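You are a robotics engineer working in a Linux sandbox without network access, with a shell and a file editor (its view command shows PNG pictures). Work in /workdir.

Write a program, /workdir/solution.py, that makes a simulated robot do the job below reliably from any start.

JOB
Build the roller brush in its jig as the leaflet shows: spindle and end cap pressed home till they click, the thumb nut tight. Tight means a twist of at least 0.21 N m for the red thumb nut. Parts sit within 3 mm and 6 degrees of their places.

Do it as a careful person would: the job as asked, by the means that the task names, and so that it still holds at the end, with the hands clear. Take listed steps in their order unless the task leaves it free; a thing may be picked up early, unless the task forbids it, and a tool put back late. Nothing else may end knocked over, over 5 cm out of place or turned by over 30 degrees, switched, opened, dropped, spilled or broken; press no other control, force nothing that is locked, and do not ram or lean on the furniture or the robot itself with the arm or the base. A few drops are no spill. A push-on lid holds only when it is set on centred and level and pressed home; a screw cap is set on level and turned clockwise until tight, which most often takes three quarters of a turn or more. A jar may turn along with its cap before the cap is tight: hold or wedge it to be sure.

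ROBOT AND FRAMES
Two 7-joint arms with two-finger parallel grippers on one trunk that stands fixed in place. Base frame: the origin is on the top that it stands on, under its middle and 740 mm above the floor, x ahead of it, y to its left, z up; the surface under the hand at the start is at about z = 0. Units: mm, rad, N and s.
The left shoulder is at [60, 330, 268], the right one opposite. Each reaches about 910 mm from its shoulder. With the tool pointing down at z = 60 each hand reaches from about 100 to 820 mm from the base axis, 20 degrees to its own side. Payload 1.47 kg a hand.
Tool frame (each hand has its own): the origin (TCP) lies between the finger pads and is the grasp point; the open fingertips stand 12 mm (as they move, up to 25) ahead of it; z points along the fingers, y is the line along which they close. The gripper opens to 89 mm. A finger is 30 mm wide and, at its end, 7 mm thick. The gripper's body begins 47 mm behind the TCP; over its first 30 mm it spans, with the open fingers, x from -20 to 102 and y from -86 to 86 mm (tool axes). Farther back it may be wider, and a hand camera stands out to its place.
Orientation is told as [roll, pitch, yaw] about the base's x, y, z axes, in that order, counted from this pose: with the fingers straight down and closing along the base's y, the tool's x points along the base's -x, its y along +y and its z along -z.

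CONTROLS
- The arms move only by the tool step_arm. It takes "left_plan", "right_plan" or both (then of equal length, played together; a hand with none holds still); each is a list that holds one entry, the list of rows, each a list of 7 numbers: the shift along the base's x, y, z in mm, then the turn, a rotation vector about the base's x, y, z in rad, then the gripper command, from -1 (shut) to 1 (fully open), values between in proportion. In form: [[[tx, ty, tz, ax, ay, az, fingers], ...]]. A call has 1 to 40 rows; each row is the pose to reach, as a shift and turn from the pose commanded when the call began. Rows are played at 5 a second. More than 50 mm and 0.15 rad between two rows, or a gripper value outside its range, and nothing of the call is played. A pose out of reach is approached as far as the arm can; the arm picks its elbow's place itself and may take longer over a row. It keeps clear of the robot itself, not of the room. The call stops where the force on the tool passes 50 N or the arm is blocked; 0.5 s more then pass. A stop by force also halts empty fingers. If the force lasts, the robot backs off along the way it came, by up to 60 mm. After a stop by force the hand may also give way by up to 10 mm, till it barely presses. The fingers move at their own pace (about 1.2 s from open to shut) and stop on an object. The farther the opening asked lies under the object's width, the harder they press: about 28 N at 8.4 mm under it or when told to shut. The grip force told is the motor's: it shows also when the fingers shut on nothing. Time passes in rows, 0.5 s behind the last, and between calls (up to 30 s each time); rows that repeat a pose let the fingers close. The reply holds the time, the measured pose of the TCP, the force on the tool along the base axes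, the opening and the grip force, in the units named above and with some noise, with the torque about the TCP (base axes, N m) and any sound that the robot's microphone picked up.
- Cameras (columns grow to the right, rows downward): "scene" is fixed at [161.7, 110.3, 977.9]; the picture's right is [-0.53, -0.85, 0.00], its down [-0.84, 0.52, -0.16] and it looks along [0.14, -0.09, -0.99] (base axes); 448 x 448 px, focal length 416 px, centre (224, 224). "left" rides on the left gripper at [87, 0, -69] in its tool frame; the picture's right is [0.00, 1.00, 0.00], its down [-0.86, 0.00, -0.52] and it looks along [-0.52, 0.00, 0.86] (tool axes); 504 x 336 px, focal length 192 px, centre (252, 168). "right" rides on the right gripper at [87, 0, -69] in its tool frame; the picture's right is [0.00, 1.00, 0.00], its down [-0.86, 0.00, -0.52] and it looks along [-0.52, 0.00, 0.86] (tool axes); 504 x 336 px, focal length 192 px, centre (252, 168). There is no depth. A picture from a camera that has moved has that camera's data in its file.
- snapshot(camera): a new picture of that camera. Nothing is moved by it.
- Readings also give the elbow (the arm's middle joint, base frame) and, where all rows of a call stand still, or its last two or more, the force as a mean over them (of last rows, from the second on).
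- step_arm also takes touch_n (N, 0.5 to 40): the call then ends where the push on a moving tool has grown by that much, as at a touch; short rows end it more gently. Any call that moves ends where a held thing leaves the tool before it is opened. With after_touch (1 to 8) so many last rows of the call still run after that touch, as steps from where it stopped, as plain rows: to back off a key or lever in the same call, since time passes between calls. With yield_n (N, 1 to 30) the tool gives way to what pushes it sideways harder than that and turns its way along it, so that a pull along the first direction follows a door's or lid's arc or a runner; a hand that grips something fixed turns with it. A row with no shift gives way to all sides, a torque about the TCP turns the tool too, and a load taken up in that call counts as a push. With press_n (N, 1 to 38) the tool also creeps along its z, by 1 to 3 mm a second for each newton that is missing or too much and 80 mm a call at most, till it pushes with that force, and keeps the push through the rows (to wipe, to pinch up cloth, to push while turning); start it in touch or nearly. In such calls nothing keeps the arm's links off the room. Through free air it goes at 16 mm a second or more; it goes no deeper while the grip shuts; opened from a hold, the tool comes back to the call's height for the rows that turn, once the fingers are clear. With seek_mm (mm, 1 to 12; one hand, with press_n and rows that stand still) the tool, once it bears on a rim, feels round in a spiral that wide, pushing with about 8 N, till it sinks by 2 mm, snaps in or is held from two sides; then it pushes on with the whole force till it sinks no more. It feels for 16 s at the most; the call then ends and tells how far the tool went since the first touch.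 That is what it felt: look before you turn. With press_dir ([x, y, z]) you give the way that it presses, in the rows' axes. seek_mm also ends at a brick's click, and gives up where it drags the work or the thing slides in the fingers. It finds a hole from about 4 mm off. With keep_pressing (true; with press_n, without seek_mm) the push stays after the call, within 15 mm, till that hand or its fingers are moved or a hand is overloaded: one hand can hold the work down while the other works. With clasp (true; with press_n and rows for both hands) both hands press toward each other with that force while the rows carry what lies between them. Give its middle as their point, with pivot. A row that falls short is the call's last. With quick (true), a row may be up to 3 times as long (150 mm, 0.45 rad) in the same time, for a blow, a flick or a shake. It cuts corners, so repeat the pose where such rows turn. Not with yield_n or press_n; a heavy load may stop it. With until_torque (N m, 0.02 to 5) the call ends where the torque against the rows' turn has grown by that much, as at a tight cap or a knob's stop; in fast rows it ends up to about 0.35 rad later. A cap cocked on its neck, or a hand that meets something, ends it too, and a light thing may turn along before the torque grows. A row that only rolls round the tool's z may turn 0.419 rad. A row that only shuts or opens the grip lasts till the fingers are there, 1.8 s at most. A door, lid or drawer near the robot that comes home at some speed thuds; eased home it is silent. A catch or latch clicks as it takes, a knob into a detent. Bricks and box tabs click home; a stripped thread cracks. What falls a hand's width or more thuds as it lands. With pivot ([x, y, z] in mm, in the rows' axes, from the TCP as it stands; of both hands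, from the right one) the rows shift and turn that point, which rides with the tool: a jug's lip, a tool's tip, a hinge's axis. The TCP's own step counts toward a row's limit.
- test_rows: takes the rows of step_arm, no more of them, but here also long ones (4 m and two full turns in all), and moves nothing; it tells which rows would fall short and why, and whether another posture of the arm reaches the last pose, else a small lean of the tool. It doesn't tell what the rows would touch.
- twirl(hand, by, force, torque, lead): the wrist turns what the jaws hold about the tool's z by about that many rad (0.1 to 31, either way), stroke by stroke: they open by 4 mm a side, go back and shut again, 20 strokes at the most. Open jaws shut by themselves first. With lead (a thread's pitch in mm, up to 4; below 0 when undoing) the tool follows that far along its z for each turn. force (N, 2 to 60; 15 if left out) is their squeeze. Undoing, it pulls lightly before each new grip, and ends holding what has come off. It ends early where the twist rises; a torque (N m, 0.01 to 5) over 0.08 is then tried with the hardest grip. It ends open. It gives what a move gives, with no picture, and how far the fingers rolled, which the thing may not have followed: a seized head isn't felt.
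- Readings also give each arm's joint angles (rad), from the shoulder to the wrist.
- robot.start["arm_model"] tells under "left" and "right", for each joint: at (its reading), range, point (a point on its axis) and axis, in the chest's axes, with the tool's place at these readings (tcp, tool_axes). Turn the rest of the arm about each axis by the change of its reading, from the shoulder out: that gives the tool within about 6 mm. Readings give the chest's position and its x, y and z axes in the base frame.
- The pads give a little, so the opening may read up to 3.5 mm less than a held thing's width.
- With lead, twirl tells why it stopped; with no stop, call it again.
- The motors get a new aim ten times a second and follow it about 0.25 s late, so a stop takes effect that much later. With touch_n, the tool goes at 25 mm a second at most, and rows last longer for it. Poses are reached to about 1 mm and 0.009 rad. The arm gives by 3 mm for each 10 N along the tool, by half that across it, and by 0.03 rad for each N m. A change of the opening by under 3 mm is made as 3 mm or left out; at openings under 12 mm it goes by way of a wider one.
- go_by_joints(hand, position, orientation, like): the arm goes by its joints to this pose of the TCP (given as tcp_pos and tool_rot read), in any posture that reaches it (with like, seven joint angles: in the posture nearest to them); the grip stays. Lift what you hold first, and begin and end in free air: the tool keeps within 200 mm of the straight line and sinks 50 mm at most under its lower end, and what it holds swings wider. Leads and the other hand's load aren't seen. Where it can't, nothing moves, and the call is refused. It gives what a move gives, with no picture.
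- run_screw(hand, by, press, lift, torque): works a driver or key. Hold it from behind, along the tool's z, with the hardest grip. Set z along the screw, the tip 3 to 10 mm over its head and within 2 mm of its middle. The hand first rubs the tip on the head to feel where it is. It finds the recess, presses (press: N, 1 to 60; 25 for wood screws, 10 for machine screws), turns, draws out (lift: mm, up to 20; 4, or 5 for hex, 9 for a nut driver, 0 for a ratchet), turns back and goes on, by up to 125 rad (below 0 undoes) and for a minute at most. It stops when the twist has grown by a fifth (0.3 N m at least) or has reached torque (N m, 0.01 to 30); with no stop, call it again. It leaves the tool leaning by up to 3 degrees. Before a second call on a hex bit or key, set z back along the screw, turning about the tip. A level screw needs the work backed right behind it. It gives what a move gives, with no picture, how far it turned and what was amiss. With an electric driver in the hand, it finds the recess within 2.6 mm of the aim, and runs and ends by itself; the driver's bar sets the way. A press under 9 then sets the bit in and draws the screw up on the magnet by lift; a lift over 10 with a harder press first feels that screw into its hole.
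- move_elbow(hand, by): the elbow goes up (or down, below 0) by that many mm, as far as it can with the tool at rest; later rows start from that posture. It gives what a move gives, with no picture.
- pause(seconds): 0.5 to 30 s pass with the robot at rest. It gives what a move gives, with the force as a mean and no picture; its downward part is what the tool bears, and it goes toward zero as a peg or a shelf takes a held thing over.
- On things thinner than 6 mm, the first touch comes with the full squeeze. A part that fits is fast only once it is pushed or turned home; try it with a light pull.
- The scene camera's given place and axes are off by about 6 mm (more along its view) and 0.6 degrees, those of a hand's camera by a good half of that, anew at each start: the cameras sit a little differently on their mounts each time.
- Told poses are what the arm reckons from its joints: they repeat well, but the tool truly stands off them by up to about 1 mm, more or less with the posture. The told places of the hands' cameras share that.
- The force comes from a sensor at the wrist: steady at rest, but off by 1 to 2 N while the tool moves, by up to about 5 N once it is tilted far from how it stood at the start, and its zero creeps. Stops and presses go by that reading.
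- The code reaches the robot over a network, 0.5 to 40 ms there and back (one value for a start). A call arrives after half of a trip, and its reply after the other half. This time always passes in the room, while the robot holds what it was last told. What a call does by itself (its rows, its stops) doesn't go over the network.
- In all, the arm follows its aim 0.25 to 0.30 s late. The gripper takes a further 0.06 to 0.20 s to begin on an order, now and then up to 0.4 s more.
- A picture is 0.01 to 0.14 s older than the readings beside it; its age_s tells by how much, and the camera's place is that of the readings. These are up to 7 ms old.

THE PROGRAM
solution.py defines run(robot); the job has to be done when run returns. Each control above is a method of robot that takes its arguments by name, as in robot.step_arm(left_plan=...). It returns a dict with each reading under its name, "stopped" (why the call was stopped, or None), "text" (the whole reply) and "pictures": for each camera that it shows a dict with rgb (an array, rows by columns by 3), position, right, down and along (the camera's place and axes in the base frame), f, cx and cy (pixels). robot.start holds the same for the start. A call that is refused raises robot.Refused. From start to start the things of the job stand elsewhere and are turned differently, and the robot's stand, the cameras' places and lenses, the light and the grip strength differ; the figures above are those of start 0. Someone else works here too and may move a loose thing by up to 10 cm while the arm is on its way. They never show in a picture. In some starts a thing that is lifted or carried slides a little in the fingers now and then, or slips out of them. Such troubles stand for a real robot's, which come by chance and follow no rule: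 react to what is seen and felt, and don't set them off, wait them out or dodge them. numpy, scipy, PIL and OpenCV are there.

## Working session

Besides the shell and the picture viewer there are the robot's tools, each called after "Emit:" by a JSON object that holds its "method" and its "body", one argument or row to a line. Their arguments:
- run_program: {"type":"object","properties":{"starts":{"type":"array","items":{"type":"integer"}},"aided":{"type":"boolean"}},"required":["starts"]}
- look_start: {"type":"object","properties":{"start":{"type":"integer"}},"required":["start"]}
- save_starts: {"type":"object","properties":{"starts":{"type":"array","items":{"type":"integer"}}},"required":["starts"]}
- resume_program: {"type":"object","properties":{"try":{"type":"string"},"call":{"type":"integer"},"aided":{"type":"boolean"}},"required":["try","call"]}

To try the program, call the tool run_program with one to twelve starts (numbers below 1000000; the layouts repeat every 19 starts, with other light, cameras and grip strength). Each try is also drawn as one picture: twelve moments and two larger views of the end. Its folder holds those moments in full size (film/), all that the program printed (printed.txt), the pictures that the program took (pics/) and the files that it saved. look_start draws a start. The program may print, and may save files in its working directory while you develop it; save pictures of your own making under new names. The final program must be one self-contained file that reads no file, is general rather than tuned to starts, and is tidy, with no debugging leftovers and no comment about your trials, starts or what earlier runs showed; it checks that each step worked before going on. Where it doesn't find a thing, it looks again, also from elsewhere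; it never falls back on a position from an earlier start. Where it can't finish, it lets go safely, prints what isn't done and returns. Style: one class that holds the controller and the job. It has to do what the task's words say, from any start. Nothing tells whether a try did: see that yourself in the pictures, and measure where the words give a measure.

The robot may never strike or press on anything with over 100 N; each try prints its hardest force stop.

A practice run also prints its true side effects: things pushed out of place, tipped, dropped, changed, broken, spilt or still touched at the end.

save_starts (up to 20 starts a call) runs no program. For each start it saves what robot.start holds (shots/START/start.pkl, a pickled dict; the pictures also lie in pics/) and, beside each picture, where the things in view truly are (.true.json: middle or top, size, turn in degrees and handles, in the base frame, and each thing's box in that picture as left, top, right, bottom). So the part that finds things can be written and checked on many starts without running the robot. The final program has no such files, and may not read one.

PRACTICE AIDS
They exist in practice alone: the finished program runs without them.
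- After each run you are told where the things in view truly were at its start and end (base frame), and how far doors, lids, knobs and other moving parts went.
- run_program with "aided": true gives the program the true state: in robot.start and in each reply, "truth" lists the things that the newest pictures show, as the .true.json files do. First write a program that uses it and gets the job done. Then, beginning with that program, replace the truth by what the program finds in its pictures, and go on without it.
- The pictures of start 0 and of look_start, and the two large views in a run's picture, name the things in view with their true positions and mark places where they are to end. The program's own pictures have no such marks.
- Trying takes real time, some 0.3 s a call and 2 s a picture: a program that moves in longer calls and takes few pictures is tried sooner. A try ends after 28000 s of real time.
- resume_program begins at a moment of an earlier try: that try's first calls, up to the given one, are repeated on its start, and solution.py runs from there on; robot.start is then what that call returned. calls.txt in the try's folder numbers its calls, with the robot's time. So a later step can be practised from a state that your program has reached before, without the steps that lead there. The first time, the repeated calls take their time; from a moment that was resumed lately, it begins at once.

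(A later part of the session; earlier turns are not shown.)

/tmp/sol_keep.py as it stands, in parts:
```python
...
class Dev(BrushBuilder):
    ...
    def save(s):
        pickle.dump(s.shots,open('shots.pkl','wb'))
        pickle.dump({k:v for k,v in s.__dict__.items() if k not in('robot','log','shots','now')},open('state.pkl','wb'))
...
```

View /workdir/runs/043_start175/film.png

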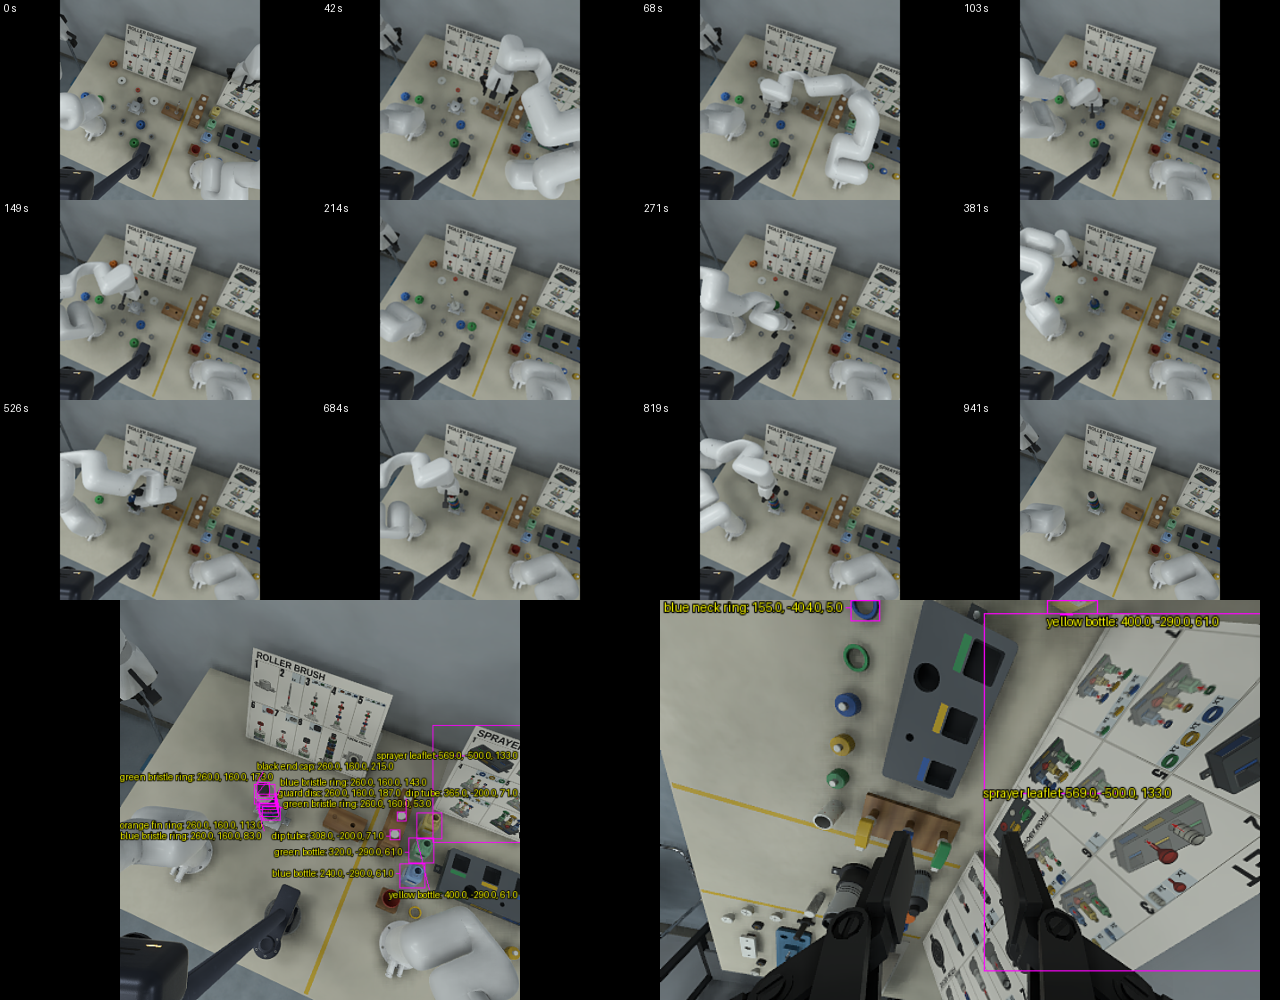

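View /workdir/runs/043_start176/film.png

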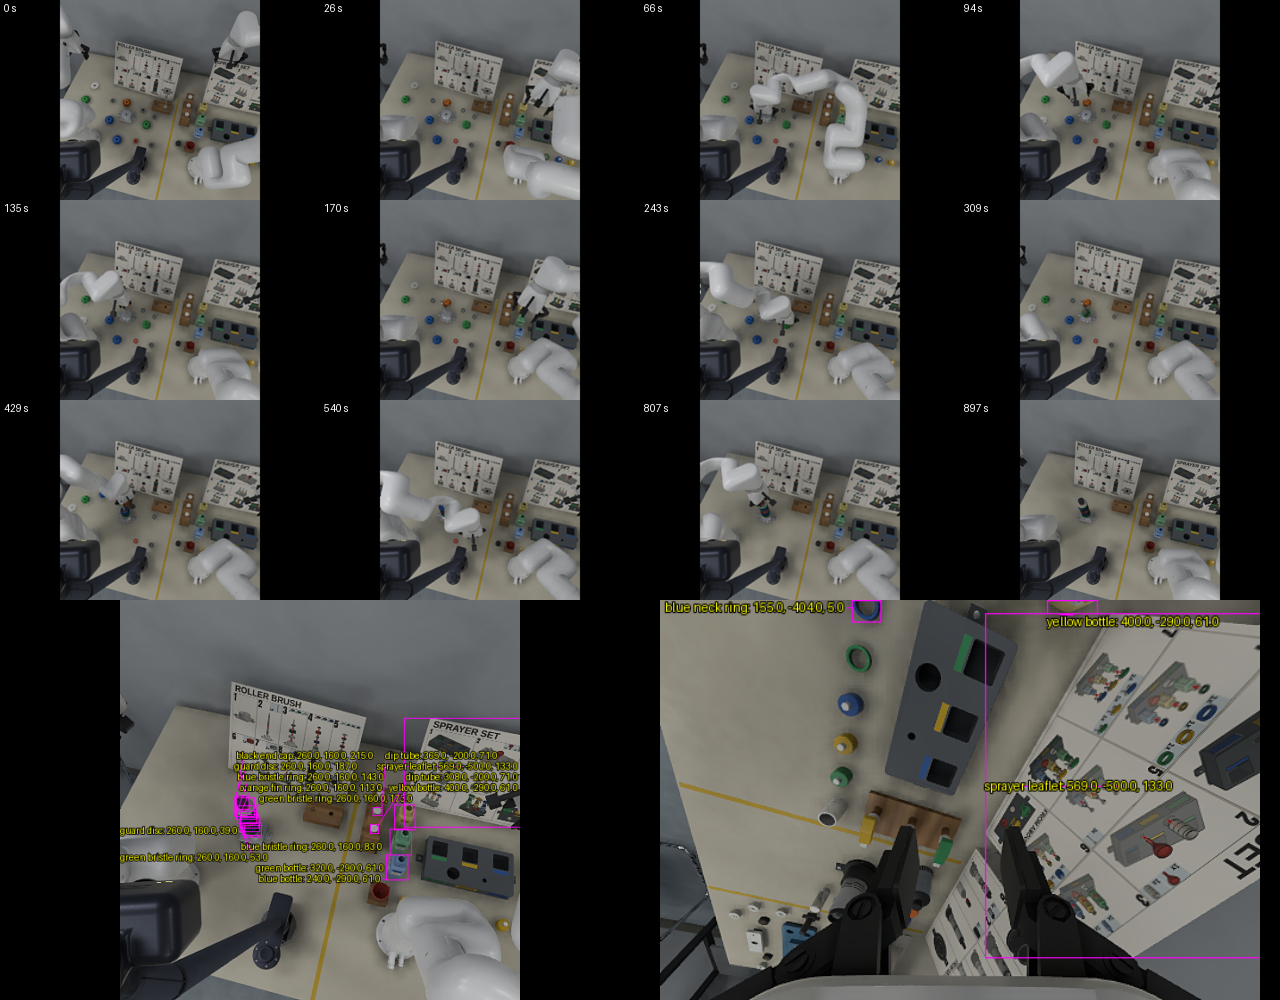

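Emit:
{"method": "run_program", "body": {
  "starts": [181,182,183,184,185,186,187,188,189,190],
  "aided": false
}}

```text
start 181: the program ran to its end; ended at 850 s after 453 calls; force stops 0; side effects: none; picture: runs/044_start181/film.png
truly, at the start (base frame, mm): guard disc middle [425.0, 158.0, 4.0], turned -114.0 degrees; green bristle ring middle [532.0, 319.0, 10.0], turned 170.0 degrees; brush spacer middle [347.0, -120.0, 5.0], turned -153.0 degrees; blue bristle ring middle [202.0, 199.0, 10.0], turned 176.0 degrees; brush spacer middle [292.0, -87.0, 5.0], turned -85.0 degrees; orange fin ring middle [273.0, 349.0, 10.0], turned -102.0 degrees; brush spacer middle [439.0, 76.0, 5.0], turned 62.0 degrees; blue bristle ring middle [336.0, 223.0, 10.0], turned 24.0 degrees; brush spacer middle [224.0, -75.0, 5.0], turned -6.0 degrees; green bristle ring middle [289.0, 6.0, 10.0], turned 170.0 degrees; guard disc middle [284.0, 98.0, 4.0], turned 8.0 degrees; ball bearing middle [503.0, -88.0, 40.0], turned -102.0 degrees; brush spindle middle [490.0, -147.0, 112.0], turned -102.0 degrees; red thumb nut middle [160.0, 48.0, 6.0], turned 107.0 degrees; black end cap middle [329.0, -175.0, 10.0], turned 171.0 degrees; spindle block middle [496.0, -122.0, 21.0], turned -102.0 degrees
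truly, at the end (base frame, mm): guard disc middle [360.0, 10.0, 187.0], turned -115.0 degrees; green bristle ring middle [360.0, 10.0, 173.0], turned 150.0 degrees; brush spacer middle [360.0, 10.0, 128.0], turned -139.0 degrees; blue bristle ring middle [360.0, 10.0, 143.0], turned 149.0 degrees; brush spacer middle [360.0, 11.0, 98.0], turned -93.0 degrees; orange fin ring middle [360.0, 10.0, 113.0], turned -90.0 degrees; brush spacer middle [360.0, 10.0, 68.0], turned 34.0 degrees; blue bristle ring middle [360.0, 10.0, 83.0], turned 30.0 degrees; brush spacer middle [360.0, 10.0, 158.0], turned -13.0 degrees; green bristle ring middle [360.0, 10.0, 53.0], turned 150.0 degrees; guard disc middle [360.0, 10.0, 39.0], turned 8.0 degrees; red thumb nut middle [360.0, 10.0, 197.0], turned 73.0 degrees; black end cap middle [360.0, 10.0, 215.0], turned 170.0 degrees; dip tube middle [408.0, -350.0, 71.0], turned -90.0 degrees; blue bottle middle [340.0, -440.0, 61.0], turned -90.0 degrees; green bottle middle [420.0, -440.0, 61.0], turned -90.0 degrees
Setback: the fingers didn't close on the spacer.
The brush is built.

start 182: the program ran to its end; ended at 1235 s after 679 calls; force stops 0; side effects: none; picture: runs/044_start182/film.png
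truly, at the start (base frame, mm): guard disc middle [400.0, 60.0, 4.0], turned 79.0 degrees; green bristle ring middle [324.0, 281.0, 10.0], turned 65.0 degrees; brush spacer middle [261.0, -142.0, 5.0], turned -36.0 degrees; orange fin ring middle [327.0, 423.0, 10.0], turned -7.0 degrees; brush spacer middle [434.0, -236.0, 5.0], turned -82.0 degrees; blue bristle ring middle [218.0, 109.0, 10.0], turned 123.0 degrees; green bristle ring middle [359.0, 173.0, 10.0], turned 173.0 degrees; guard disc middle [327.0, -63.0, 4.0], turned -24.0 degrees; ball bearing middle [420.0, -105.0, 40.0], turned -90.0 degrees; brush spindle middle [420.0, -165.0, 112.0], turned -90.0 degrees; red thumb nut middle [206.0, -169.0, 6.0], turned -149.0 degrees; black end cap middle [321.0, -189.0, 10.0], turned -84.0 degrees; dip tube middle [358.0, -300.0, 71.0], turned -90.0 degrees; dip tube middle [415.0, -300.0, 71.0], turned -90.0 degrees; spindle block middle [420.0, -140.0, 21.0], turned -90.0 degrees; dip tube middle [472.0, -300.0, 71.0], turned -90.0 degrees
truly, at the end (base frame, mm): guard disc middle [310.0, 60.0, 39.0], turned 78.0 degrees; green bristle ring middle [310.0, 60.0, 173.0], turned 90.0 degrees; brush spacer middle [310.0, 60.0, 128.0], turned -172.0 degrees; blue bristle ring middle [310.0, 60.0, 143.0], turned 90.0 degrees; brush spacer middle [310.0, 60.0, 98.0], turned -31.0 degrees; orange fin ring middle [310.0, 60.0, 113.0], turned -30.0 degrees; brush spacer middle [310.0, 60.0, 158.0], turned -28.0 degrees; blue bristle ring middle [310.0, 60.0, 83.0], turned 150.0 degrees; brush spacer middle [310.0, 60.0, 68.0], turned -28.0 degrees; green bristle ring middle [310.0, 60.0, 53.0], turned 150.0 degrees; guard disc middle [310.0, 60.0, 187.0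], turned -24.0 degrees; ball bearing middle [310.0, 60.0, 206.0], turned -90.0 degrees; brush spindle middle [310.0, 60.0, 114.0], turned -90.0 degrees; red thumb nut middle [310.0, 60.0, 197.0], turned 171.0 degrees; black end cap middle [310.0, 60.0, 215.0], turned -84.0 degrees; green bottle middle [370.0, -390.0, 61.0], turned -90.0 degrees
The brush is built.

start 183: the program ran to its end; ended at 776 s after 407 calls; force stops 0; side effects: none; picture: runs/044_start183/film.png
truly, at the start (base frame, mm): guard disc middle [520.0, 240.0, 4.0], turned -173.0 degrees; green bristle ring middle [442.0, 132.0, 10.0], turned -48.0 degrees; brush spacer middle [288.0, -205.0, 5.0], turned -36.0 degrees; blue bristle ring middle [296.0, 56.0, 10.0], turned 4.0 degrees; brush spacer middle [146.0, -268.0, 5.0], turned -175.0 degrees; orange fin ring middle [246.0, 195.0, 10.0], turned 170.0 degrees; brush spacer middle [163.0, -17.0, 5.0], turned -148.0 degrees; blue bristle ring middle [251.0, -38.0, 10.0], turned 105.0 degrees; brush spacer middle [347.0, -232.0, 5.0], turned -65.0 degrees; green bristle ring middle [479.0, -65.0, 10.0], turned -1.0 degrees; guard disc middle [470.0, 33.0, 4.0], turned 59.0 degrees; ball bearing middle [470.0, -155.0, 40.0], turned -90.0 degrees; brush spindle middle [470.0, -215.0, 112.0], turned -90.0 degrees; red thumb nut middle [195.0, -194.0, 6.0], turned 26.0 degrees; black end cap middle [187.0, 52.0, 10.0], turned 99.0 degrees; spindle block middle [470.0, -190.0, 21.0], turned -90.0 degrees
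truly, at the end (base frame, mm): guard disc middle [360.0, 10.0, 187.0], turned -175.0 degrees; green bristle ring middle [360.0, 10.0, 173.0], turned -31.0 degrees; brush spacer middle [360.0, 10.0, 98.0], turned -26.0 degrees; blue bristle ring middle [360.0, 10.0, 83.0], turned 29.0 degrees; brush spacer middle [360.0, 10.0, 158.0], turned -151.0 degrees; orange fin ring middle [360.0, 10.0, 113.0], turned 149.0 degrees; brush spacer middle [360.0, 10.0, 68.0], turned 179.0 degrees; blue bristle ring middle [360.0, 10.0, 143.0], turned 89.0 degrees; brush spacer middle [360.0, 10.0, 128.0], turned -61.0 degrees; green bristle ring middle [360.0, 10.0, 53.0], turned -31.0 degrees; guard disc middle [360.0, 10.0, 39.0], turned 60.0 degrees; ball bearing middle [360.0, 10.0, 206.0], turned -94.0 degrees; brush spindle middle [360.0, 10.0, 114.0], turned -91.0 degrees; red thumb nut middle [360.0, 10.0, 197.0], turned -15.0 degrees; black end cap middle [360.0, 10.0, 215.0], turned 100.0 degrees; dip tube middle [408.0, -350.0, 71.0], turned -90.0 degrees
The brush is built.

start 184: the program ran to its end; ended at 865 s after 451 calls; force stops 0; side effects: none; picture: runs/044_start184/film.png
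truly, at the start (base frame, mm): guard disc middle [442.0, 136.0, 4.0], turned -135.0 degrees; brush spacer middle [425.0, -233.0, 5.0], turned 87.0 degrees; blue bristle ring middle [306.0, 145.0, 10.0], turned 8.0 degrees; brush spacer middle [233.0, -30.0, 5.0], turned -4.0 degrees; orange fin ring middle [351.0, 51.0, 10.0], turned 146.0 degrees; brush spacer middle [480.0, 5.0, 5.0], turned 84.0 degrees; blue bristle ring middle [209.0, -200.0, 10.0], turned -3.0 degrees; green bristle ring middle [272.0, 300.0, 10.0], turned -51.0 degrees; guard disc middle [316.0, -146.0, 4.0], turned 158.0 degrees; ball bearing middle [409.0, -77.0, 40.0], turned -70.0 degrees; brush spindle middle [429.0, -133.0, 112.0], turned -70.0 degrees; black end cap middle [443.0, -322.0, 10.0], turned 109.0 degrees; roller brush leaflet middle [620.0, -37.0, 133.0], turned -90.0 degrees; spindle block middle [421.0, -110.0, 21.0], turned -70.0 degrees; dip tube middle [472.0, -400.0, 71.0], turned -90.0 degrees; dip tube middle [415.0, -400.0, 71.0], turned -90.0 degrees
truly, at the end (base frame, mm): guard disc middle [310.0, -40.0, 187.0], turned -136.0 degrees; green bristle ring middle [310.0, -40.0, 53.0], turned -90.0 degrees; brush spacer middle [310.0, -40.0, 128.0], turned 94.0 degrees; blue bristle ring middle [310.0, -40.0, 143.0], turned 30.0 degrees; brush spacer middle [310.0, -40.0, 68.0], turned -3.0 degrees; orange fin ring middle [310.0, -40.0, 113.0], turned 150.0 degrees; brush spacer middle [310.0, -40.0, 98.0], turned 56.0 degrees; blue bristle ring middle [310.0, -40.0, 83.0], turned 30.0 degrees; brush spacer middle [310.0, -40.0, 158.0], turned 103.0 degrees; green bristle ring middle [310.0, -40.0, 173.0], turned -31.0 degrees; guard disc middle [311.0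, -40.0, 39.0], turned 155.0 degrees; ball bearing middle [310.0, -40.0, 206.0], turned -71.0 degrees; brush spindle middle [310.0, -40.0, 114.0], turned -90.0 degrees; red thumb nut middle [310.0, -40.0, 197.0], turned -135.0 degrees; black end cap middle [310.0, -40.0, 215.0], turned 115.0 degrees; dip tube middle [358.0, -400.0, 71.0], turned -90.0 degrees
Setback: the right hand didn't get down to the blue.
The brush is built.

start 185: the program ran to its end; ended at 786 s after 410 calls; force stops 0; side effects: none; picture: runs/044_start185/film.png
truly, at the start (base frame, mm): guard disc middle [143.0, 619.0, 4.0], turned -66.0 degrees; green bristle ring middle [174.0, 439.0, 10.0], turned -109.0 degrees; brush spacer middle [136.0, 143.0, 5.0], turned -64.0 degrees; blue bristle ring middle [385.0, 421.0, 10.0], turned 134.0 degrees; brush spacer middle [476.0, 274.0, 5.0], turned 102.0 degrees; orange fin ring middle [270.0, 496.0, 10.0], turned 81.0 degrees; brush spacer middle [231.0, 206.0, 5.0], turned 20.0 degrees; blue bristle ring middle [481.0, 382.0, 10.0], turned -69.0 degrees; brush spacer middle [493.0, 210.0, 5.0], turned 106.0 degrees; green bristle ring middle [551.0, 604.0, 10.0], turned -111.0 degrees; guard disc middle [429.0, 577.0, 4.0], turned 109.0 degrees; ball bearing middle [361.0, 108.0, 40.0], turned -103.0 degrees; brush spindle middle [348.0, 50.0, 112.0], turned -103.0 degrees; red thumb nut middle [182.0, 212.0, 6.0], turned -2.0 degrees; black end cap middle [261.0, 342.0, 10.0], turned 24.0 degrees; dip tube middle [408.0, -50.0, 71.0], turned -90.0 degrees
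truly, at the end (base frame, mm): guard disc middle [360.0, 310.0, 187.0], turned -66.0 degrees; green bristle ring middle [360.0, 310.0, 53.0], turned -90.0 degrees; brush spacer middle [360.0, 310.0, 158.0], turned -11.0 degrees; blue bristle ring middle [360.0, 310.0, 83.0], turned 150.0 degrees; orange fin ring middle [360.0, 310.0, 113.0], turned 90.0 degrees; blue bristle ring middle [360.0, 310.0, 143.0], turned -151.0 degrees; green bristle ring middle [360.0, 310.0, 173.0], turned -91.0 degrees; guard disc middle [360.0, 310.0, 39.0], turned 114.0 degrees; red thumb nut middle [360.0, 310.0, 197.0], turned 5.0 degrees; black end cap middle [360.0, 310.0, 215.0], turned 32.0 degrees; peg board middle [410.0, -595.0, 26.0], turned -90.0 degrees; sprayer leaflet middle [669.0, -350.0, 133.0], turned -90.0 degrees; roller brush leaflet middle [652.0, 318.0, 133.0], turned -93.0 degrees
The brush is built.

start 186: the program ran to its end; ended at 798 s after 415 calls; force stops 0; side effects: none; picture: runs/044_start186/film.png
truly, at the start (base frame, mm): guard disc middle [430.0, 85.0, 4.0], turned 54.0 degrees; green bristle ring middle [367.0, -92.0, 10.0], turned 35.0 degrees; brush spacer middle [468.0, -74.0, 5.0], turned 97.0 degrees; blue bristle ring middle [188.0, 165.0, 10.0], turned -107.0 degrees; brush spacer middle [367.0, -264.0, 5.0], turned 44.0 degrees; orange fin ring middle [368.0, 262.0, 10.0], turned 5.0 degrees; brush spacer middle [320.0, -184.0, 5.0], turned 112.0 degrees; blue bristle ring middle [285.0, 116.0, 10.0], turned -92.0 degrees; brush spacer middle [205.0, -207.0, 5.0], turned -164.0 degrees; green bristle ring middle [502.0, 278.0, 10.0], turned -44.0 degrees; guard disc middle [490.0, 2.0, 4.0], turned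 83.0 degrees; ball bearing middle [445.0, -200.0, 40.0], turned -80.0 degrees; brush spindle middle [456.0, -259.0, 112.0], turned -80.0 degrees; dip tube middle [408.0, -350.0, 71.0], turned -90.0 degrees; dip tube middle [465.0, -350.0, 71.0], turned -90.0 degrees; spindle block middle [451.0, -234.0, 21.0], turned -80.0 degrees
truly, at the end (base frame, mm): guard disc middle [360.0, 10.0, 39.0], turned 60.0 degrees; green bristle ring middle [360.0, 10.0, 53.0], turned 30.0 degrees; brush spacer middle [360.0, 10.0, 68.0], turned 90.0 degrees; blue bristle ring middle [360.0, 10.0, 143.0], turned -90.0 degrees; brush spacer middle [360.0, 10.0, 158.0], turned 50.0 degrees; orange fin ring middle [360.0, 10.0, 113.0], turned 30.0 degrees; brush spacer middle [360.0, 10.0, 98.0], turned 99.0 degrees; blue bristle ring middle [360.0, 10.0, 83.0], turned -90.0 degrees; brush spacer middle [360.0, 10.0, 128.0], turned -152.0 degrees; green bristle ring middle [360.0, 10.0, 173.0], turned -30.0 degrees; guard disc middle [360.0, 10.0, 187.0], turned 82.0 degrees; brush spindle middle [360.0, 10.0, 114.0], turned -90.0 degrees; red thumb nut middle [360.0, 10.0, 197.0], turned 57.0 degrees; black end cap middle [360.0, 10.0, 215.0], turned -49.0 degrees; dip tube middle [408.0, -350.0, 71.0], turned -90.0 degrees; blue bottle middle [340.0, -440.0, 61.0], turned -90.0 degrees
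The brush is built.

start 187: the program ran to its end; ended at 867 s after 465 calls; force stops 0; side effects: none; picture: runs/044_start187/film.png
truly, at the start (base frame, mm): guard disc middle [484.0, 405.0, 4.0], turned -23.0 degrees; green bristle ring middle [280.0, 404.0, 10.0], turned 56.0 degrees; brush spacer middle [202.0, 363.0, 5.0], turned 52.0 degrees; blue bristle ring middle [520.0, 483.0, 10.0], turned -90.0 degrees; brush spacer middle [303.0, 312.0, 5.0], turned -108.0 degrees; orange fin ring middle [447.0, 315.0, 10.0], turned -165.0 degrees; brush spacer middle [284.0, 108.0, 5.0], turned 32.0 degrees; blue bristle ring middle [275.0, 241.0, 10.0], turned -103.0 degrees; brush spacer middle [258.0, 16.0, 5.0], turned -170.0 degrees; green bristle ring middle [465.0, 141.0, 10.0], turned -75.0 degrees; guard disc middle [368.0, 43.0, 4.0], turned 63.0 degrees; ball bearing middle [483.0, -50.0, 40.0], turned -106.0 degrees; brush spindle middle [466.0, -108.0, 112.0], turned -106.0 degrees; red thumb nut middle [184.0, -40.0, 6.0], turned -55.0 degrees; black end cap middle [368.0, -38.0, 10.0], turned 86.0 degrees; dip tube middle [408.0, -200.0, 71.0], turned -90.0 degrees
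truly, at the end (base frame, mm): guard disc middle [360.0, 160.0, 187.0], turned -41.0 degrees; green bristle ring middle [360.0, 160.0, 173.0], turned 30.0 degrees; brush spacer middle [360.0, 161.0, 158.0], turned 81.0 degrees; blue bristle ring middle [360.0, 160.0, 143.0], turned -90.0 degrees; brush spacer middle [360.0, 160.0, 98.0], turned -100.0 degrees; orange fin ring middle [360.0, 160.0, 113.0], turned -150.0 degrees; brush spacer middle [360.0, 160.0, 68.0], turned 39.0 degrees; blue bristle ring middle [360.0, 160.0, 83.0], turned -89.0 degrees; brush spacer middle [359.0, 160.0, 128.0], turned -151.0 degrees; green bristle ring middle [360.0, 160.0, 53.0], turned -89.0 degrees; guard disc middle [360.0, 160.0, 39.0], turned 61.0 degrees; red thumb nut middle [360.0, 160.0, 197.0], turned -101.0 degrees; black end cap middle [360.0, 160.0, 215.0], turned 100.0 degrees; blue neck ring middle [255.0, -404.0, 5.0], turned -90.0 degrees; blue bottle middle [340.0, -290.0, 61.0], turned -90.0 degrees; green bottle middle [420.0, -290.0, 61.0], turned -90.0 degrees
Setback: the fingers didn't close on the green.
Setback: the disc slipped out of the fingers.
The brush is built.

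start 188: the program ran to its end; ended at 792 s after 412 calls; force stops 0; side effects: none; picture: runs/044_start188/film.png
truly, at the start (base frame, mm): guard disc middle [340.0, 302.0, 4.0], turned 46.0 degrees; brush spacer middle [460.0, 23.0, 5.0], turned -158.0 degrees; blue bristle ring middle [51.0, 143.0, 10.0], turned -124.0 degrees; brush spacer middle [270.0, -285.0, 5.0], turned -155.0 degrees; orange fin ring middle [431.0, 158.0, 10.0], turned -113.0 degrees; brush spacer middle [346.0, -280.0, 5.0], turned 47.0 degrees; blue bristle ring middle [234.0, -149.0, 10.0], turned 91.0 degrees; brush spacer middle [246.0, -59.0, 5.0], turned 8.0 degrees; green bristle ring middle [262.0, 126.0, 10.0], turned -138.0 degrees; ball bearing middle [453.0, -139.0, 40.0], turned -87.0 degrees; brush spindle middle [456.0, -199.0, 112.0], turned -87.0 degrees; red thumb nut middle [328.0, 57.0, 6.0], turned -3.0 degrees; black end cap middle [157.0, -188.0, 10.0], turned -34.0 degrees; spindle block middle [455.0, -174.0, 21.0], turned -87.0 degrees; roller brush leaflet middle [619.0, -40.0, 133.0], turned -90.0 degrees; dip tube middle [415.0, -400.0, 71.0], turned -90.0 degrees
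truly, at the end (base frame, mm): guard disc middle [310.0, -40.0, 187.0], turned 46.0 degrees; green bristle ring middle [310.0, -40.0, 173.0], turned -31.0 degrees; brush spacer middle [310.0, -40.0, 98.0], turned -150.0 degrees; blue bristle ring middle [310.0, -40.0, 143.0], turned -150.0 degrees; brush spacer middle [310.0, -40.0, 158.0], turned -157.0 degrees; orange fin ring middle [310.0, -40.0, 113.0], turned -89.0 degrees; brush spacer middle [310.0, -40.0, 128.0], turned 57.0 degrees; blue bristle ring middle [310.0, -40.0, 83.0], turned 91.0 degrees; brush spacer middle [310.0, -40.0, 68.0], turned -11.0 degrees; green bristle ring middle [310.0, -40.0, 53.0], turned -150.0 degrees; guard disc middle [310.0, -40.0, 39.0], turned -122.0 degrees; red thumb nut middle [310.0, -40.0, 197.0], turned -62.0 degrees; black end cap middle [310.0, -40.0, 215.0], turned -29.0 degrees; dip tube middle [358.0, -400.0, 71.0], turned -90.0 degrees; dip tube middle [415.0, -400.0, 71.0], turned -90.0 degrees; blue bottle middle [290.0, -490.0, 61.0], turned -90.0 degrees
The brush is built.

start 189: the program ran to its end; ended at 855 s after 447 calls; force stops 0; side effects: none; picture: runs/044_start189/film.png
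truly, at the start (base frame, mm): guard disc middle [281.0, 257.0, 4.0], turned 5.0 degrees; green bristle ring middle [142.0, 238.0, 10.0], turned 172.0 degrees; brush spacer middle [231.0, 99.0, 5.0], turned 111.0 degrees; blue bristle ring middle [282.0, 475.0, 10.0], turned -100.0 degrees; brush spacer middle [143.0, 171.0, 5.0], turned -9.0 degrees; orange fin ring middle [414.0, 188.0, 10.0], turned -77.0 degrees; brush spacer middle [436.0, -24.0, 5.0], turned 50.0 degrees; blue bristle ring middle [539.0, 387.0, 10.0], turned 151.0 degrees; brush spacer middle [186.0, -132.0, 5.0], turned 52.0 degrees; green bristle ring middle [451.0, 286.0, 10.0], turned -125.0 degrees; guard disc middle [202.0, 13.0, 4.0], turned 118.0 degrees; ball bearing middle [354.0, -108.0, 40.0], turned -91.0 degrees; brush spindle middle [353.0, -168.0, 112.0], turned -91.0 degrees; red thumb nut middle [405.0, 65.0, 6.0], turned -2.0 degrees; black end cap middle [233.0, 166.0, 10.0], turned 93.0 degrees; roller brush leaflet middle [619.0, 110.0, 133.0], turned -90.0 degrees
truly, at the end (base frame, mm): guard disc middle [310.0, 110.0, 187.0], turned 130.0 degrees; green bristle ring middle [310.0, 110.0, 53.0], turned -149.0 degrees; brush spacer middle [310.0, 110.0, 68.0], turned 117.0 degrees; blue bristle ring middle [310.0, 110.0, 143.0], turned -90.0 degrees; brush spacer middle [310.0, 110.0, 128.0], turned 9.0 degrees; orange fin ring middle [310.0, 110.0, 113.0], turned -90.0 degrees; brush spacer middle [310.0, 110.0, 98.0], turned 63.0 degrees; blue bristle ring middle [310.0, 110.0, 83.0], turned 150.0 degrees; brush spacer middle [310.0, 110.0, 158.0], turned 77.0 degrees; green bristle ring middle [310.0, 110.0, 173.0], turned -150.0 degrees; guard disc middle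 [310.0, 109.0, 39.0], turned 119.0 degrees; brush spindle middle [310.0, 110.0, 114.0], turned -90.0 degrees; red thumb nut middle [310.0, 110.0, 197.0], turned -51.0 degrees; black end cap middle [310.0, 110.0, 215.0], turned 93.0 degrees; green bottle middle [370.0, -340.0, 61.0], turned -90.0 degrees; blue bottle middle [290.0, -340.0, 61.0], turned -90.0 degrees
Setback: the fingers didn't close on the disc.
The brush is built.

start 190: the program ran to its end; ended at 971 s after 505 calls; force stops 0; side effects: none; picture: runs/044_start190/film.png
truly, at the start (base frame, mm): guard disc middle [509.0, 32.0, 4.0], turned -91.0 degrees; green bristle ring middle [210.0, -161.0, 10.0], turned 121.0 degrees; brush spacer middle [122.0, 50.0, 5.0], turned 31.0 degrees; blue bristle ring middle [432.0, -9.0, 10.0], turned 158.0 degrees; brush spacer middle [226.0, -298.0, 5.0], turned 105.0 degrees; orange fin ring middle [118.0, 208.0, 10.0], turned -170.0 degrees; brush spacer middle [267.0, 118.0, 5.0], turned -105.0 degrees; blue bristle ring middle [427.0, 127.0, 10.0], turned 174.0 degrees; brush spacer middle [510.0, -108.0, 5.0], turned -174.0 degrees; green bristle ring middle [320.0, 286.0, 10.0], turned 32.0 degrees; guard disc middle [274.0, 17.0, 4.0], turned 4.0 degrees; ball bearing middle [381.0, -149.0, 40.0], turned -103.0 degrees; brush spindle middle [367.0, -207.0, 112.0], turned -103.0 degrees; red thumb nut middle [270.0, -84.0, 6.0], turned 127.0 degrees; black end cap middle [131.0, -209.0, 10.0], turned 52.0 degrees; dip tube middle [408.0, -350.0, 71.0], turned -90.0 degrees
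truly, at the end (base frame, mm): guard disc middle [360.0, 10.0, 187.0], turned -109.0 degrees; green bristle ring middle [360.0, 10.0, 53.0], turned 150.0 degrees; brush spacer middle [360.0, 10.0, 128.0], turned 63.0 degrees; blue bristle ring middle [360.0, 10.0, 83.0], turned 149.0 degrees; brush spacer middle [360.0, 10.0, 158.0], turned 163.0 degrees; orange fin ring middle [360.0, 10.0, 113.0], turned -150.0 degrees; brush spacer middle [360.0, 10.0, 68.0], turned -121.0 degrees; blue bristle ring middle [360.0, 10.0, 143.0], turned 150.0 degrees; brush spacer middle [360.0, 10.0, 98.0], turned -117.0 degrees; green bristle ring middle [360.0, 10.0, 173.0], turned 30.0 degrees; guard disc middle [360.0, 10.0, 39.0], turned 9.0 degrees; red thumb nut middle [360.0, 10.0, 197.0], turned 108.0 degrees; black end cap middle [360.0, 10.0, 215.0], turned 43.0 degrees; dip tube middle [408.0, -350.0, 71.0], turned -90.0 degrees; blue bottle middle [340.0, -440.0, 61.0], turned -90.0 degrees; green bottle middle [420.0, -440.0, 61.0], turned -90.0 degrees
Setback: the fingers didn't close on the green.
The brush is built.
```

```bash
cd /workdir && python3 - <<'E'
import re
L=open('runs/044_start182/calls.txt').read().splitlines()
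print(L[:3])
import os
p=sorted(os.listdir('runs/044_start182/pics'))
print(len(p)); print([x for x in p if x.endswith('png')])
print([l for l in L if 'snapshot' in l][:200].__len__())
print(' '.join(l.split()[0]+':'+l.split()[1] for l in L if 'snapshot' in l))
E
python3 - <<'E'
from PIL import Image
import glob
ims=[]
for s in range(181,191):
    f=sorted(glob.glob(f'/workdir/runs/044_start{s}/film/*.png'))[-1]
    ims.append(Image.open(f).convert('RGB').resize((380,380)))
W=Image.new('RGB',(380*5,760))
for i,im in enumerate(ims): W.paste(im,(380*(i%5),380*(i//5)))
W.save('/workdir/v/ends44.png')
E
```

```text
['1 1.3 s step_arm', '2 2.2 s step_arm', '3 4.6 s go_by_joints']
330
['000_left.png', '000_right.png', '000_scene.png', '008_left.png', '010_left.png', '013_left.png', '015_left.png', '020_right.png', '022_right.png', '025_right.png', '027_right.png', '034_right.png', '036_right.png', '038_right.png', '043_right.png', '048_right.png', '050_right.png', '052_right.png', '055_right.png', '064_left.png', '066_left.png', '068_left.png', '073_left.png', '078_left.png', '080_left.png', '082_left.png', '085_left.png', '090_right.png', '094_right.png', '121_right.png', '126_right.png', '132_right.png', '137_left.png', '143_left.png', '148_left.png', '166_left.png', '178_left.png', '184_left.png', '191_left.png', '194_left.png', '200_left.png', '205_left.png', '221_left.png', '226_left.png', '232_left.png', '235_left.png', '240_left.png', '247_left.png', '264_right.png', '269_left.png', '271_left.png', '273_left.png', '275_left.png', '280_right.png', '282_right.png', '284_right.png', '286_right.png', '289_right.png', '303_left.png', '308_left.png', '316_left.png', '319_left.png', '332_right.png', '338_right.png', '343_right.png', '359_left.png', '362_left.png', '364_left.png',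 '367_left.png', '369_left.png', '373_right.png', '375_right.png', '377_right.png', '379_right.png', '382_right.png', '387_left.png', '389_left.png', '391_left.png', '393_left.png', '397_right.png', '399_right.png', '401_right.png', '403_right.png', '416_right.png', '420_left.png', '422_left.png', '424_left.png', '426_left.png', '430_right.png', '432_right.png', '434_right.png', '436_right.png', '441_left.png', '445_left.png', '447_left.png', '449_left.png', '451_left.png', '455_right.png', '457_right.png', '459_right.png', '461_right.png', '465_right.png', '476_right.png', '481_right.png', '486_right.png', '491_left.png', '496_left.png', '502_left.png', '517_left.png', '522_left.png', '527_left.png', '530_left.png', '533_left.png', '535_left.png', '537_left.png', '539_left.png', '544_right.png', '546_right.png', '548_right.png', '550_right.png', '554_left.png', '557_left.png', '559_left.png', '561_left.png', '563_left.png', '569_right.png', '571_right.png', '573_right.png', '575_right.png', '579_left.png', '582_left.png', '584_left.png', '586_left.png', '588_left.png', '593_right.png', '595_right.png', '597_right.png', '599_right.png', '603_left.png', '606_left.png', '608_left.png', '610_left.png', '612_left.png', '616_right.png', '618_right.png', '620_right.png', '623_right.png', '627_left.png', '630_left.png', '632_left.png', '634_left.png', '636_left.png', '640_right.png', '642_right.png', '644_right.png', '646_right.png', '651_left.png', '656_left.png', '679_left.png', '682_left.png', '689_left.png', '699_left.png', '703_right.png', '708_right.png', '729_right.png']
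162
7:9.1 9:10.7 11:12.8 13:14.8 17:20.9 19:22.6 21:24.8 23:26.4 28:43.3 30:44.5 32:46.2 36:51.6 40:56.9 42:58.3 44:59.7 46:61.2 53:75.4 55:76.6 57:78.3 61:83.7 65:88.9 67:90.3 69:91.8 71:93.2 75:107.2 78:110.6 101:142.4 106:149.1 111:156.1 115:164.6 120:171.7 125:179.2 140:215.5 151:231.8 156:238.9 163:247.5 166:250.2 171:257.1 176:264.8 190:288.9 195:296.4 200:303.4 203:307.7 208:316.2 214:324.4 229:357.2 234:369.6 236:371.4 238:373.6 240:375.6 244:382.9 246:384.5 248:386.5 250:388.1 253:397.5 265:422.0 270:429.5 278:438.8 281:443.2 293:467.9 298:475.2 303:483.5 318:515.7 321:520.9 323:522.5 325:524.9 327:526.9 331:533.4 333:535.0 335:537.1 337:538.8 340:549.1 344:554.5 346:556.2 348:558.6 350:560.6 354:567.5 356:569.1 358:571.3 360:572.9 372:583.9 376:589.8 378:591.5 380:593.5 382:595.5 386:602.9 388:604.5 390:606.5 392:608.1 396:619.6 400:626.0 402:627.8 404:629.9 406:631.9 410:637.6 412:639.2 414:641.4 416:643.0 419:652.8 430:671.3 435:678.8 440:685.9 444:693.3 449:700.8 455:708.8 469:733.2 474:740.1 479:745.8 482:749.0 485:755.8 487:757.4 489:759.6 491:761.6 495:768.5 497:770.1 499:772.2 501:773.8 505:789.2 508:796.2 510:797.9 512:800.3 514:802.3 519:811.0 521:812.6 523:814.7 525:816.3 529:831.9 532:839.2 534:841.6 536:844.4 538:846.4 542:852.9 544:854.5 546:856.5 548:858.1 552:872.3 555:879.8 557:881.6 559:883.7 561:885.7 565:891.5 567:893.1 569:895.1 571:896.7 575:911.8 578:918.5 580:920.9 582:923.9 584:925.9 588:933.4 590:935.0 592:937.0 594:938.6 598:954.0 603:961.5 624:1158.9 627:1161.9 633:1170.2 643:1179.5 647:1186.9 652:1195.2 673:1224.8
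```

View /workdir/runs/044_start182/film.png

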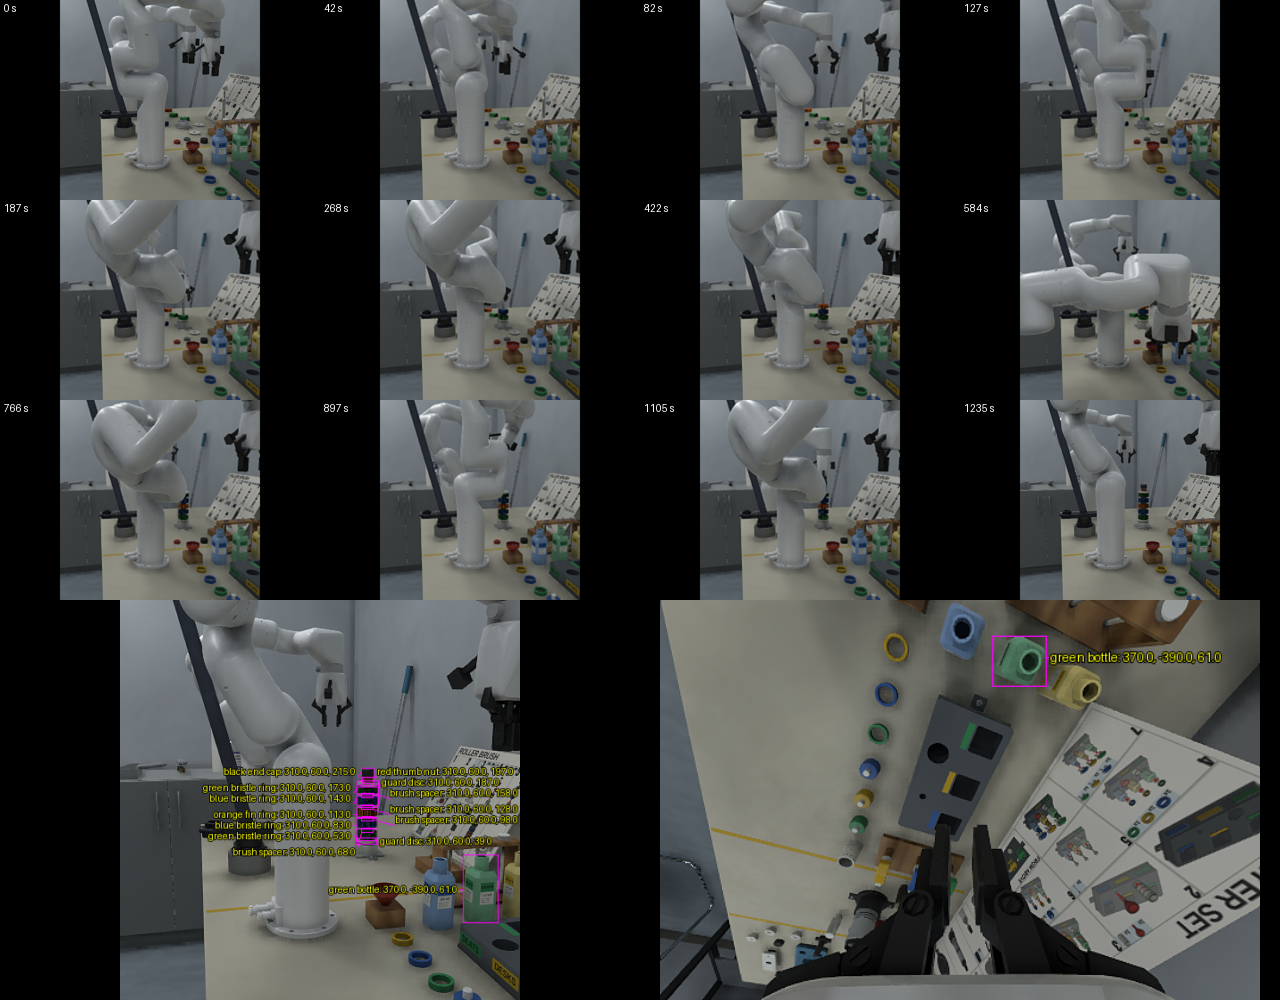

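View /workdir/v/ends44.png

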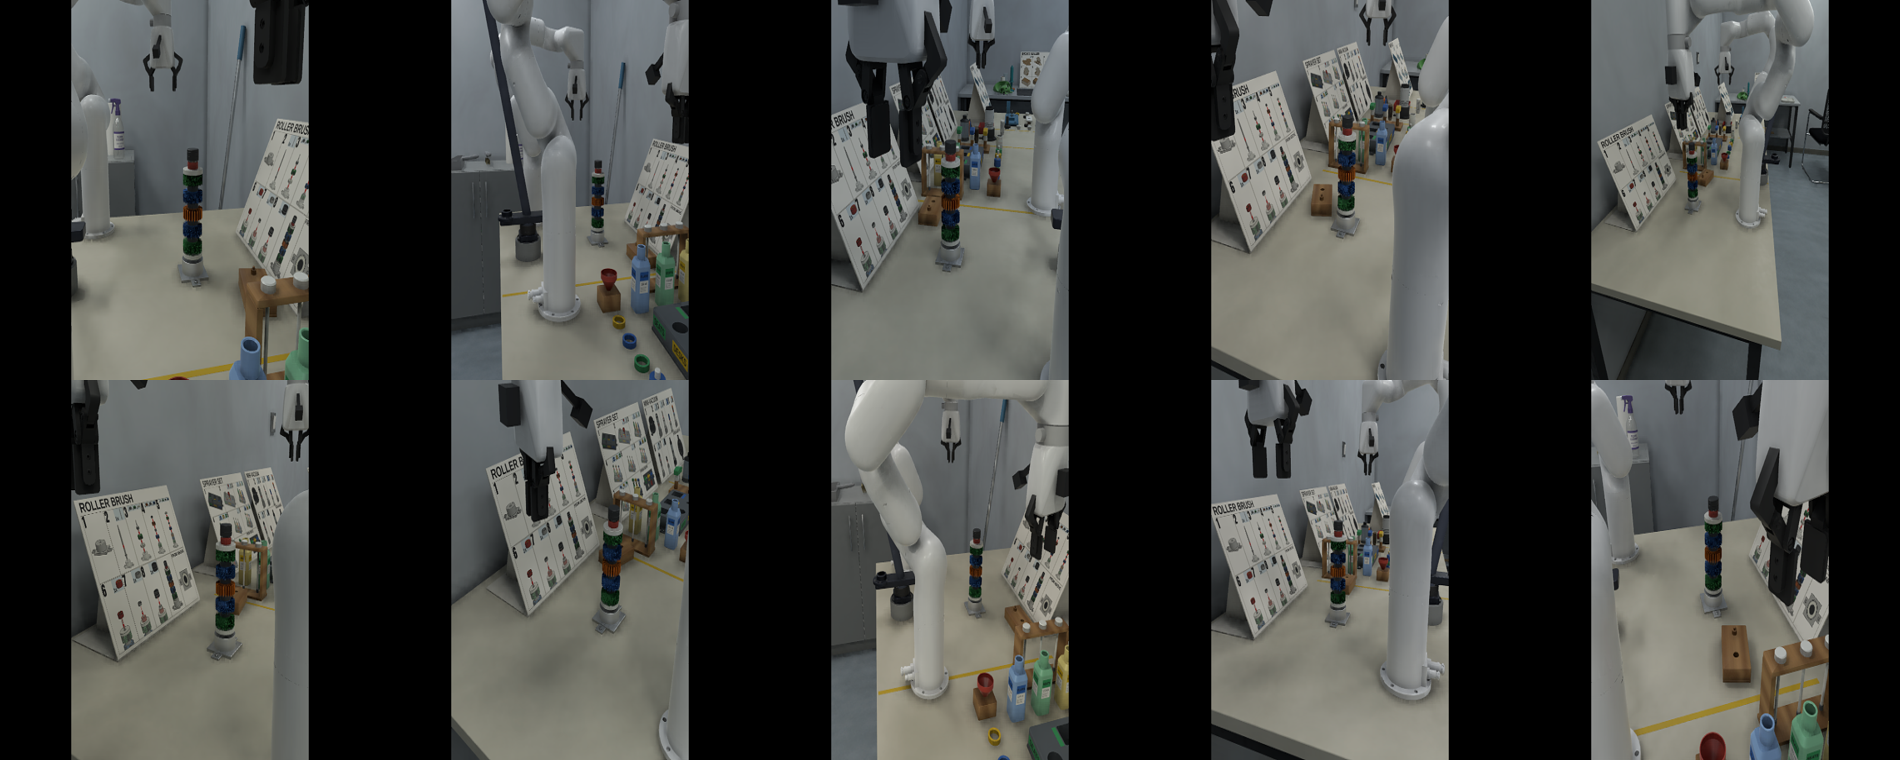

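```bash
cd /workdir && python3 - <<'E'
from PIL import Image, ImageDraw
names=['264_right','359_left','382_right','416_right','441_left','465_right','530_left','554_left','579_left','603_left','627_left','651_left']
W=Image.new('RGB',(504*3,336*4))
for i,n in enumerate(names):
    im=Image.open(f'runs/044_start182/pics/{n}.png').convert('RGB'); ImageDraw.Draw(im).text((5,5),n,fill='yellow')
    W.paste(im,(504*(i%3),336*(i//3)))
W.save('v/c182.png')
E
cat runs/044_start182/pics/530_left.json; echo; cat off.py; cat dev.py | head -60; cat r2.py
```

```text
{"position": [119.5, -159.6, 188.5], "right": [0.1179, 0.9931, 0.0029], "down": [0.851, -0.1025, 0.515], "along": [0.5117, -0.0583, -0.8572], "f": 191.9, "cx": 252.0, "cy": 168.0, "age_s": 0.043}
"""offline helpers"""
from util import *
import types,sys
exec(open('/workdir/core.py').read())
np.set_printoptions(suppress=True, linewidth=200)
class Off(BrushBuilder):
    def __init__(s,quiet=False):
        super().__init__(types.SimpleNamespace(start={})); s.quiet=quiet
    def note(s,*w):
        if not s.quiet: print(*w)
    def view(s,v):
        colour=np.log(cv2.GaussianBlur(v['rgb'].astype(np.float32),(0,0),1.)+6)
        return dict(v,light=colour.mean(2),tint=colour[...,[0,2]]-colour[...,[1]])
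    def old(s,sh):
        h=sh['cam']; return s.view(dict(sh['pic'],hand=h,tcp=np.array(sh['state'][h+'_tcp_pos']),axes=attitude(*sh['state'][h+'_tool_rot'][::-1]),gap=89))
NAMES={'guard disc':'disc','green bristle ring':'green','blue bristle ring':'blue','orange fin ring':'orange','brush spacer':'spacer','red thumb nut':'nut','black end cap':'cap','ball bearing':'bearing','brush spindle':'spindle'}
import pickle
np.set_printoptions(suppress=True, linewidth=200)
class Dev(BrushBuilder):
    def __init__(s, robot):
        super().__init__(robot); s.shots=[]; s.log=open('log.txt','w')
    def note(s,*w):
        print('%6.1f'%s.now['time_s'],*w,file=s.log,flush=True)
    def look(s,hand,tag=''):
        v=super().look(hand,tag)
        s.shots.append(dict({k:x for k,x in v.items() if k not in('light','tint')},tag=tag,time=s.now['time_s'],truth=s.now.get('truth'),mount=s.mount[hand].copy(),table=s.table_tint.get(hand)))
        return v
    def save(s):
        pickle.dump(s.shots,open('shots.pkl','wb'))
        pickle.dump({k:v for k,v in s.__dict__.items() if k not in('robot','log','shots','now')},open('state.pkl','wb'))
    def recover(s,name):
        s.note('TEXT',s.now['text'][-400:].replace('\n',' | '))
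        s.look(s.active or 'left','setback'); s.save()
        return super().recover(name)
    def go(s,hand,*a,**k):
        try: super().go(hand,*a,**k)
        finally:
            e=np.array(s.now[hand+'_elbow']); 
            if e[2]<470: s.note('ELBOW',hand,e,s.pose(hand).round(2),s.now[hand+'_joint angles'])
def run(robot):
    b=Dev(robot)
    try: b.build()
    finally: b.save()
```

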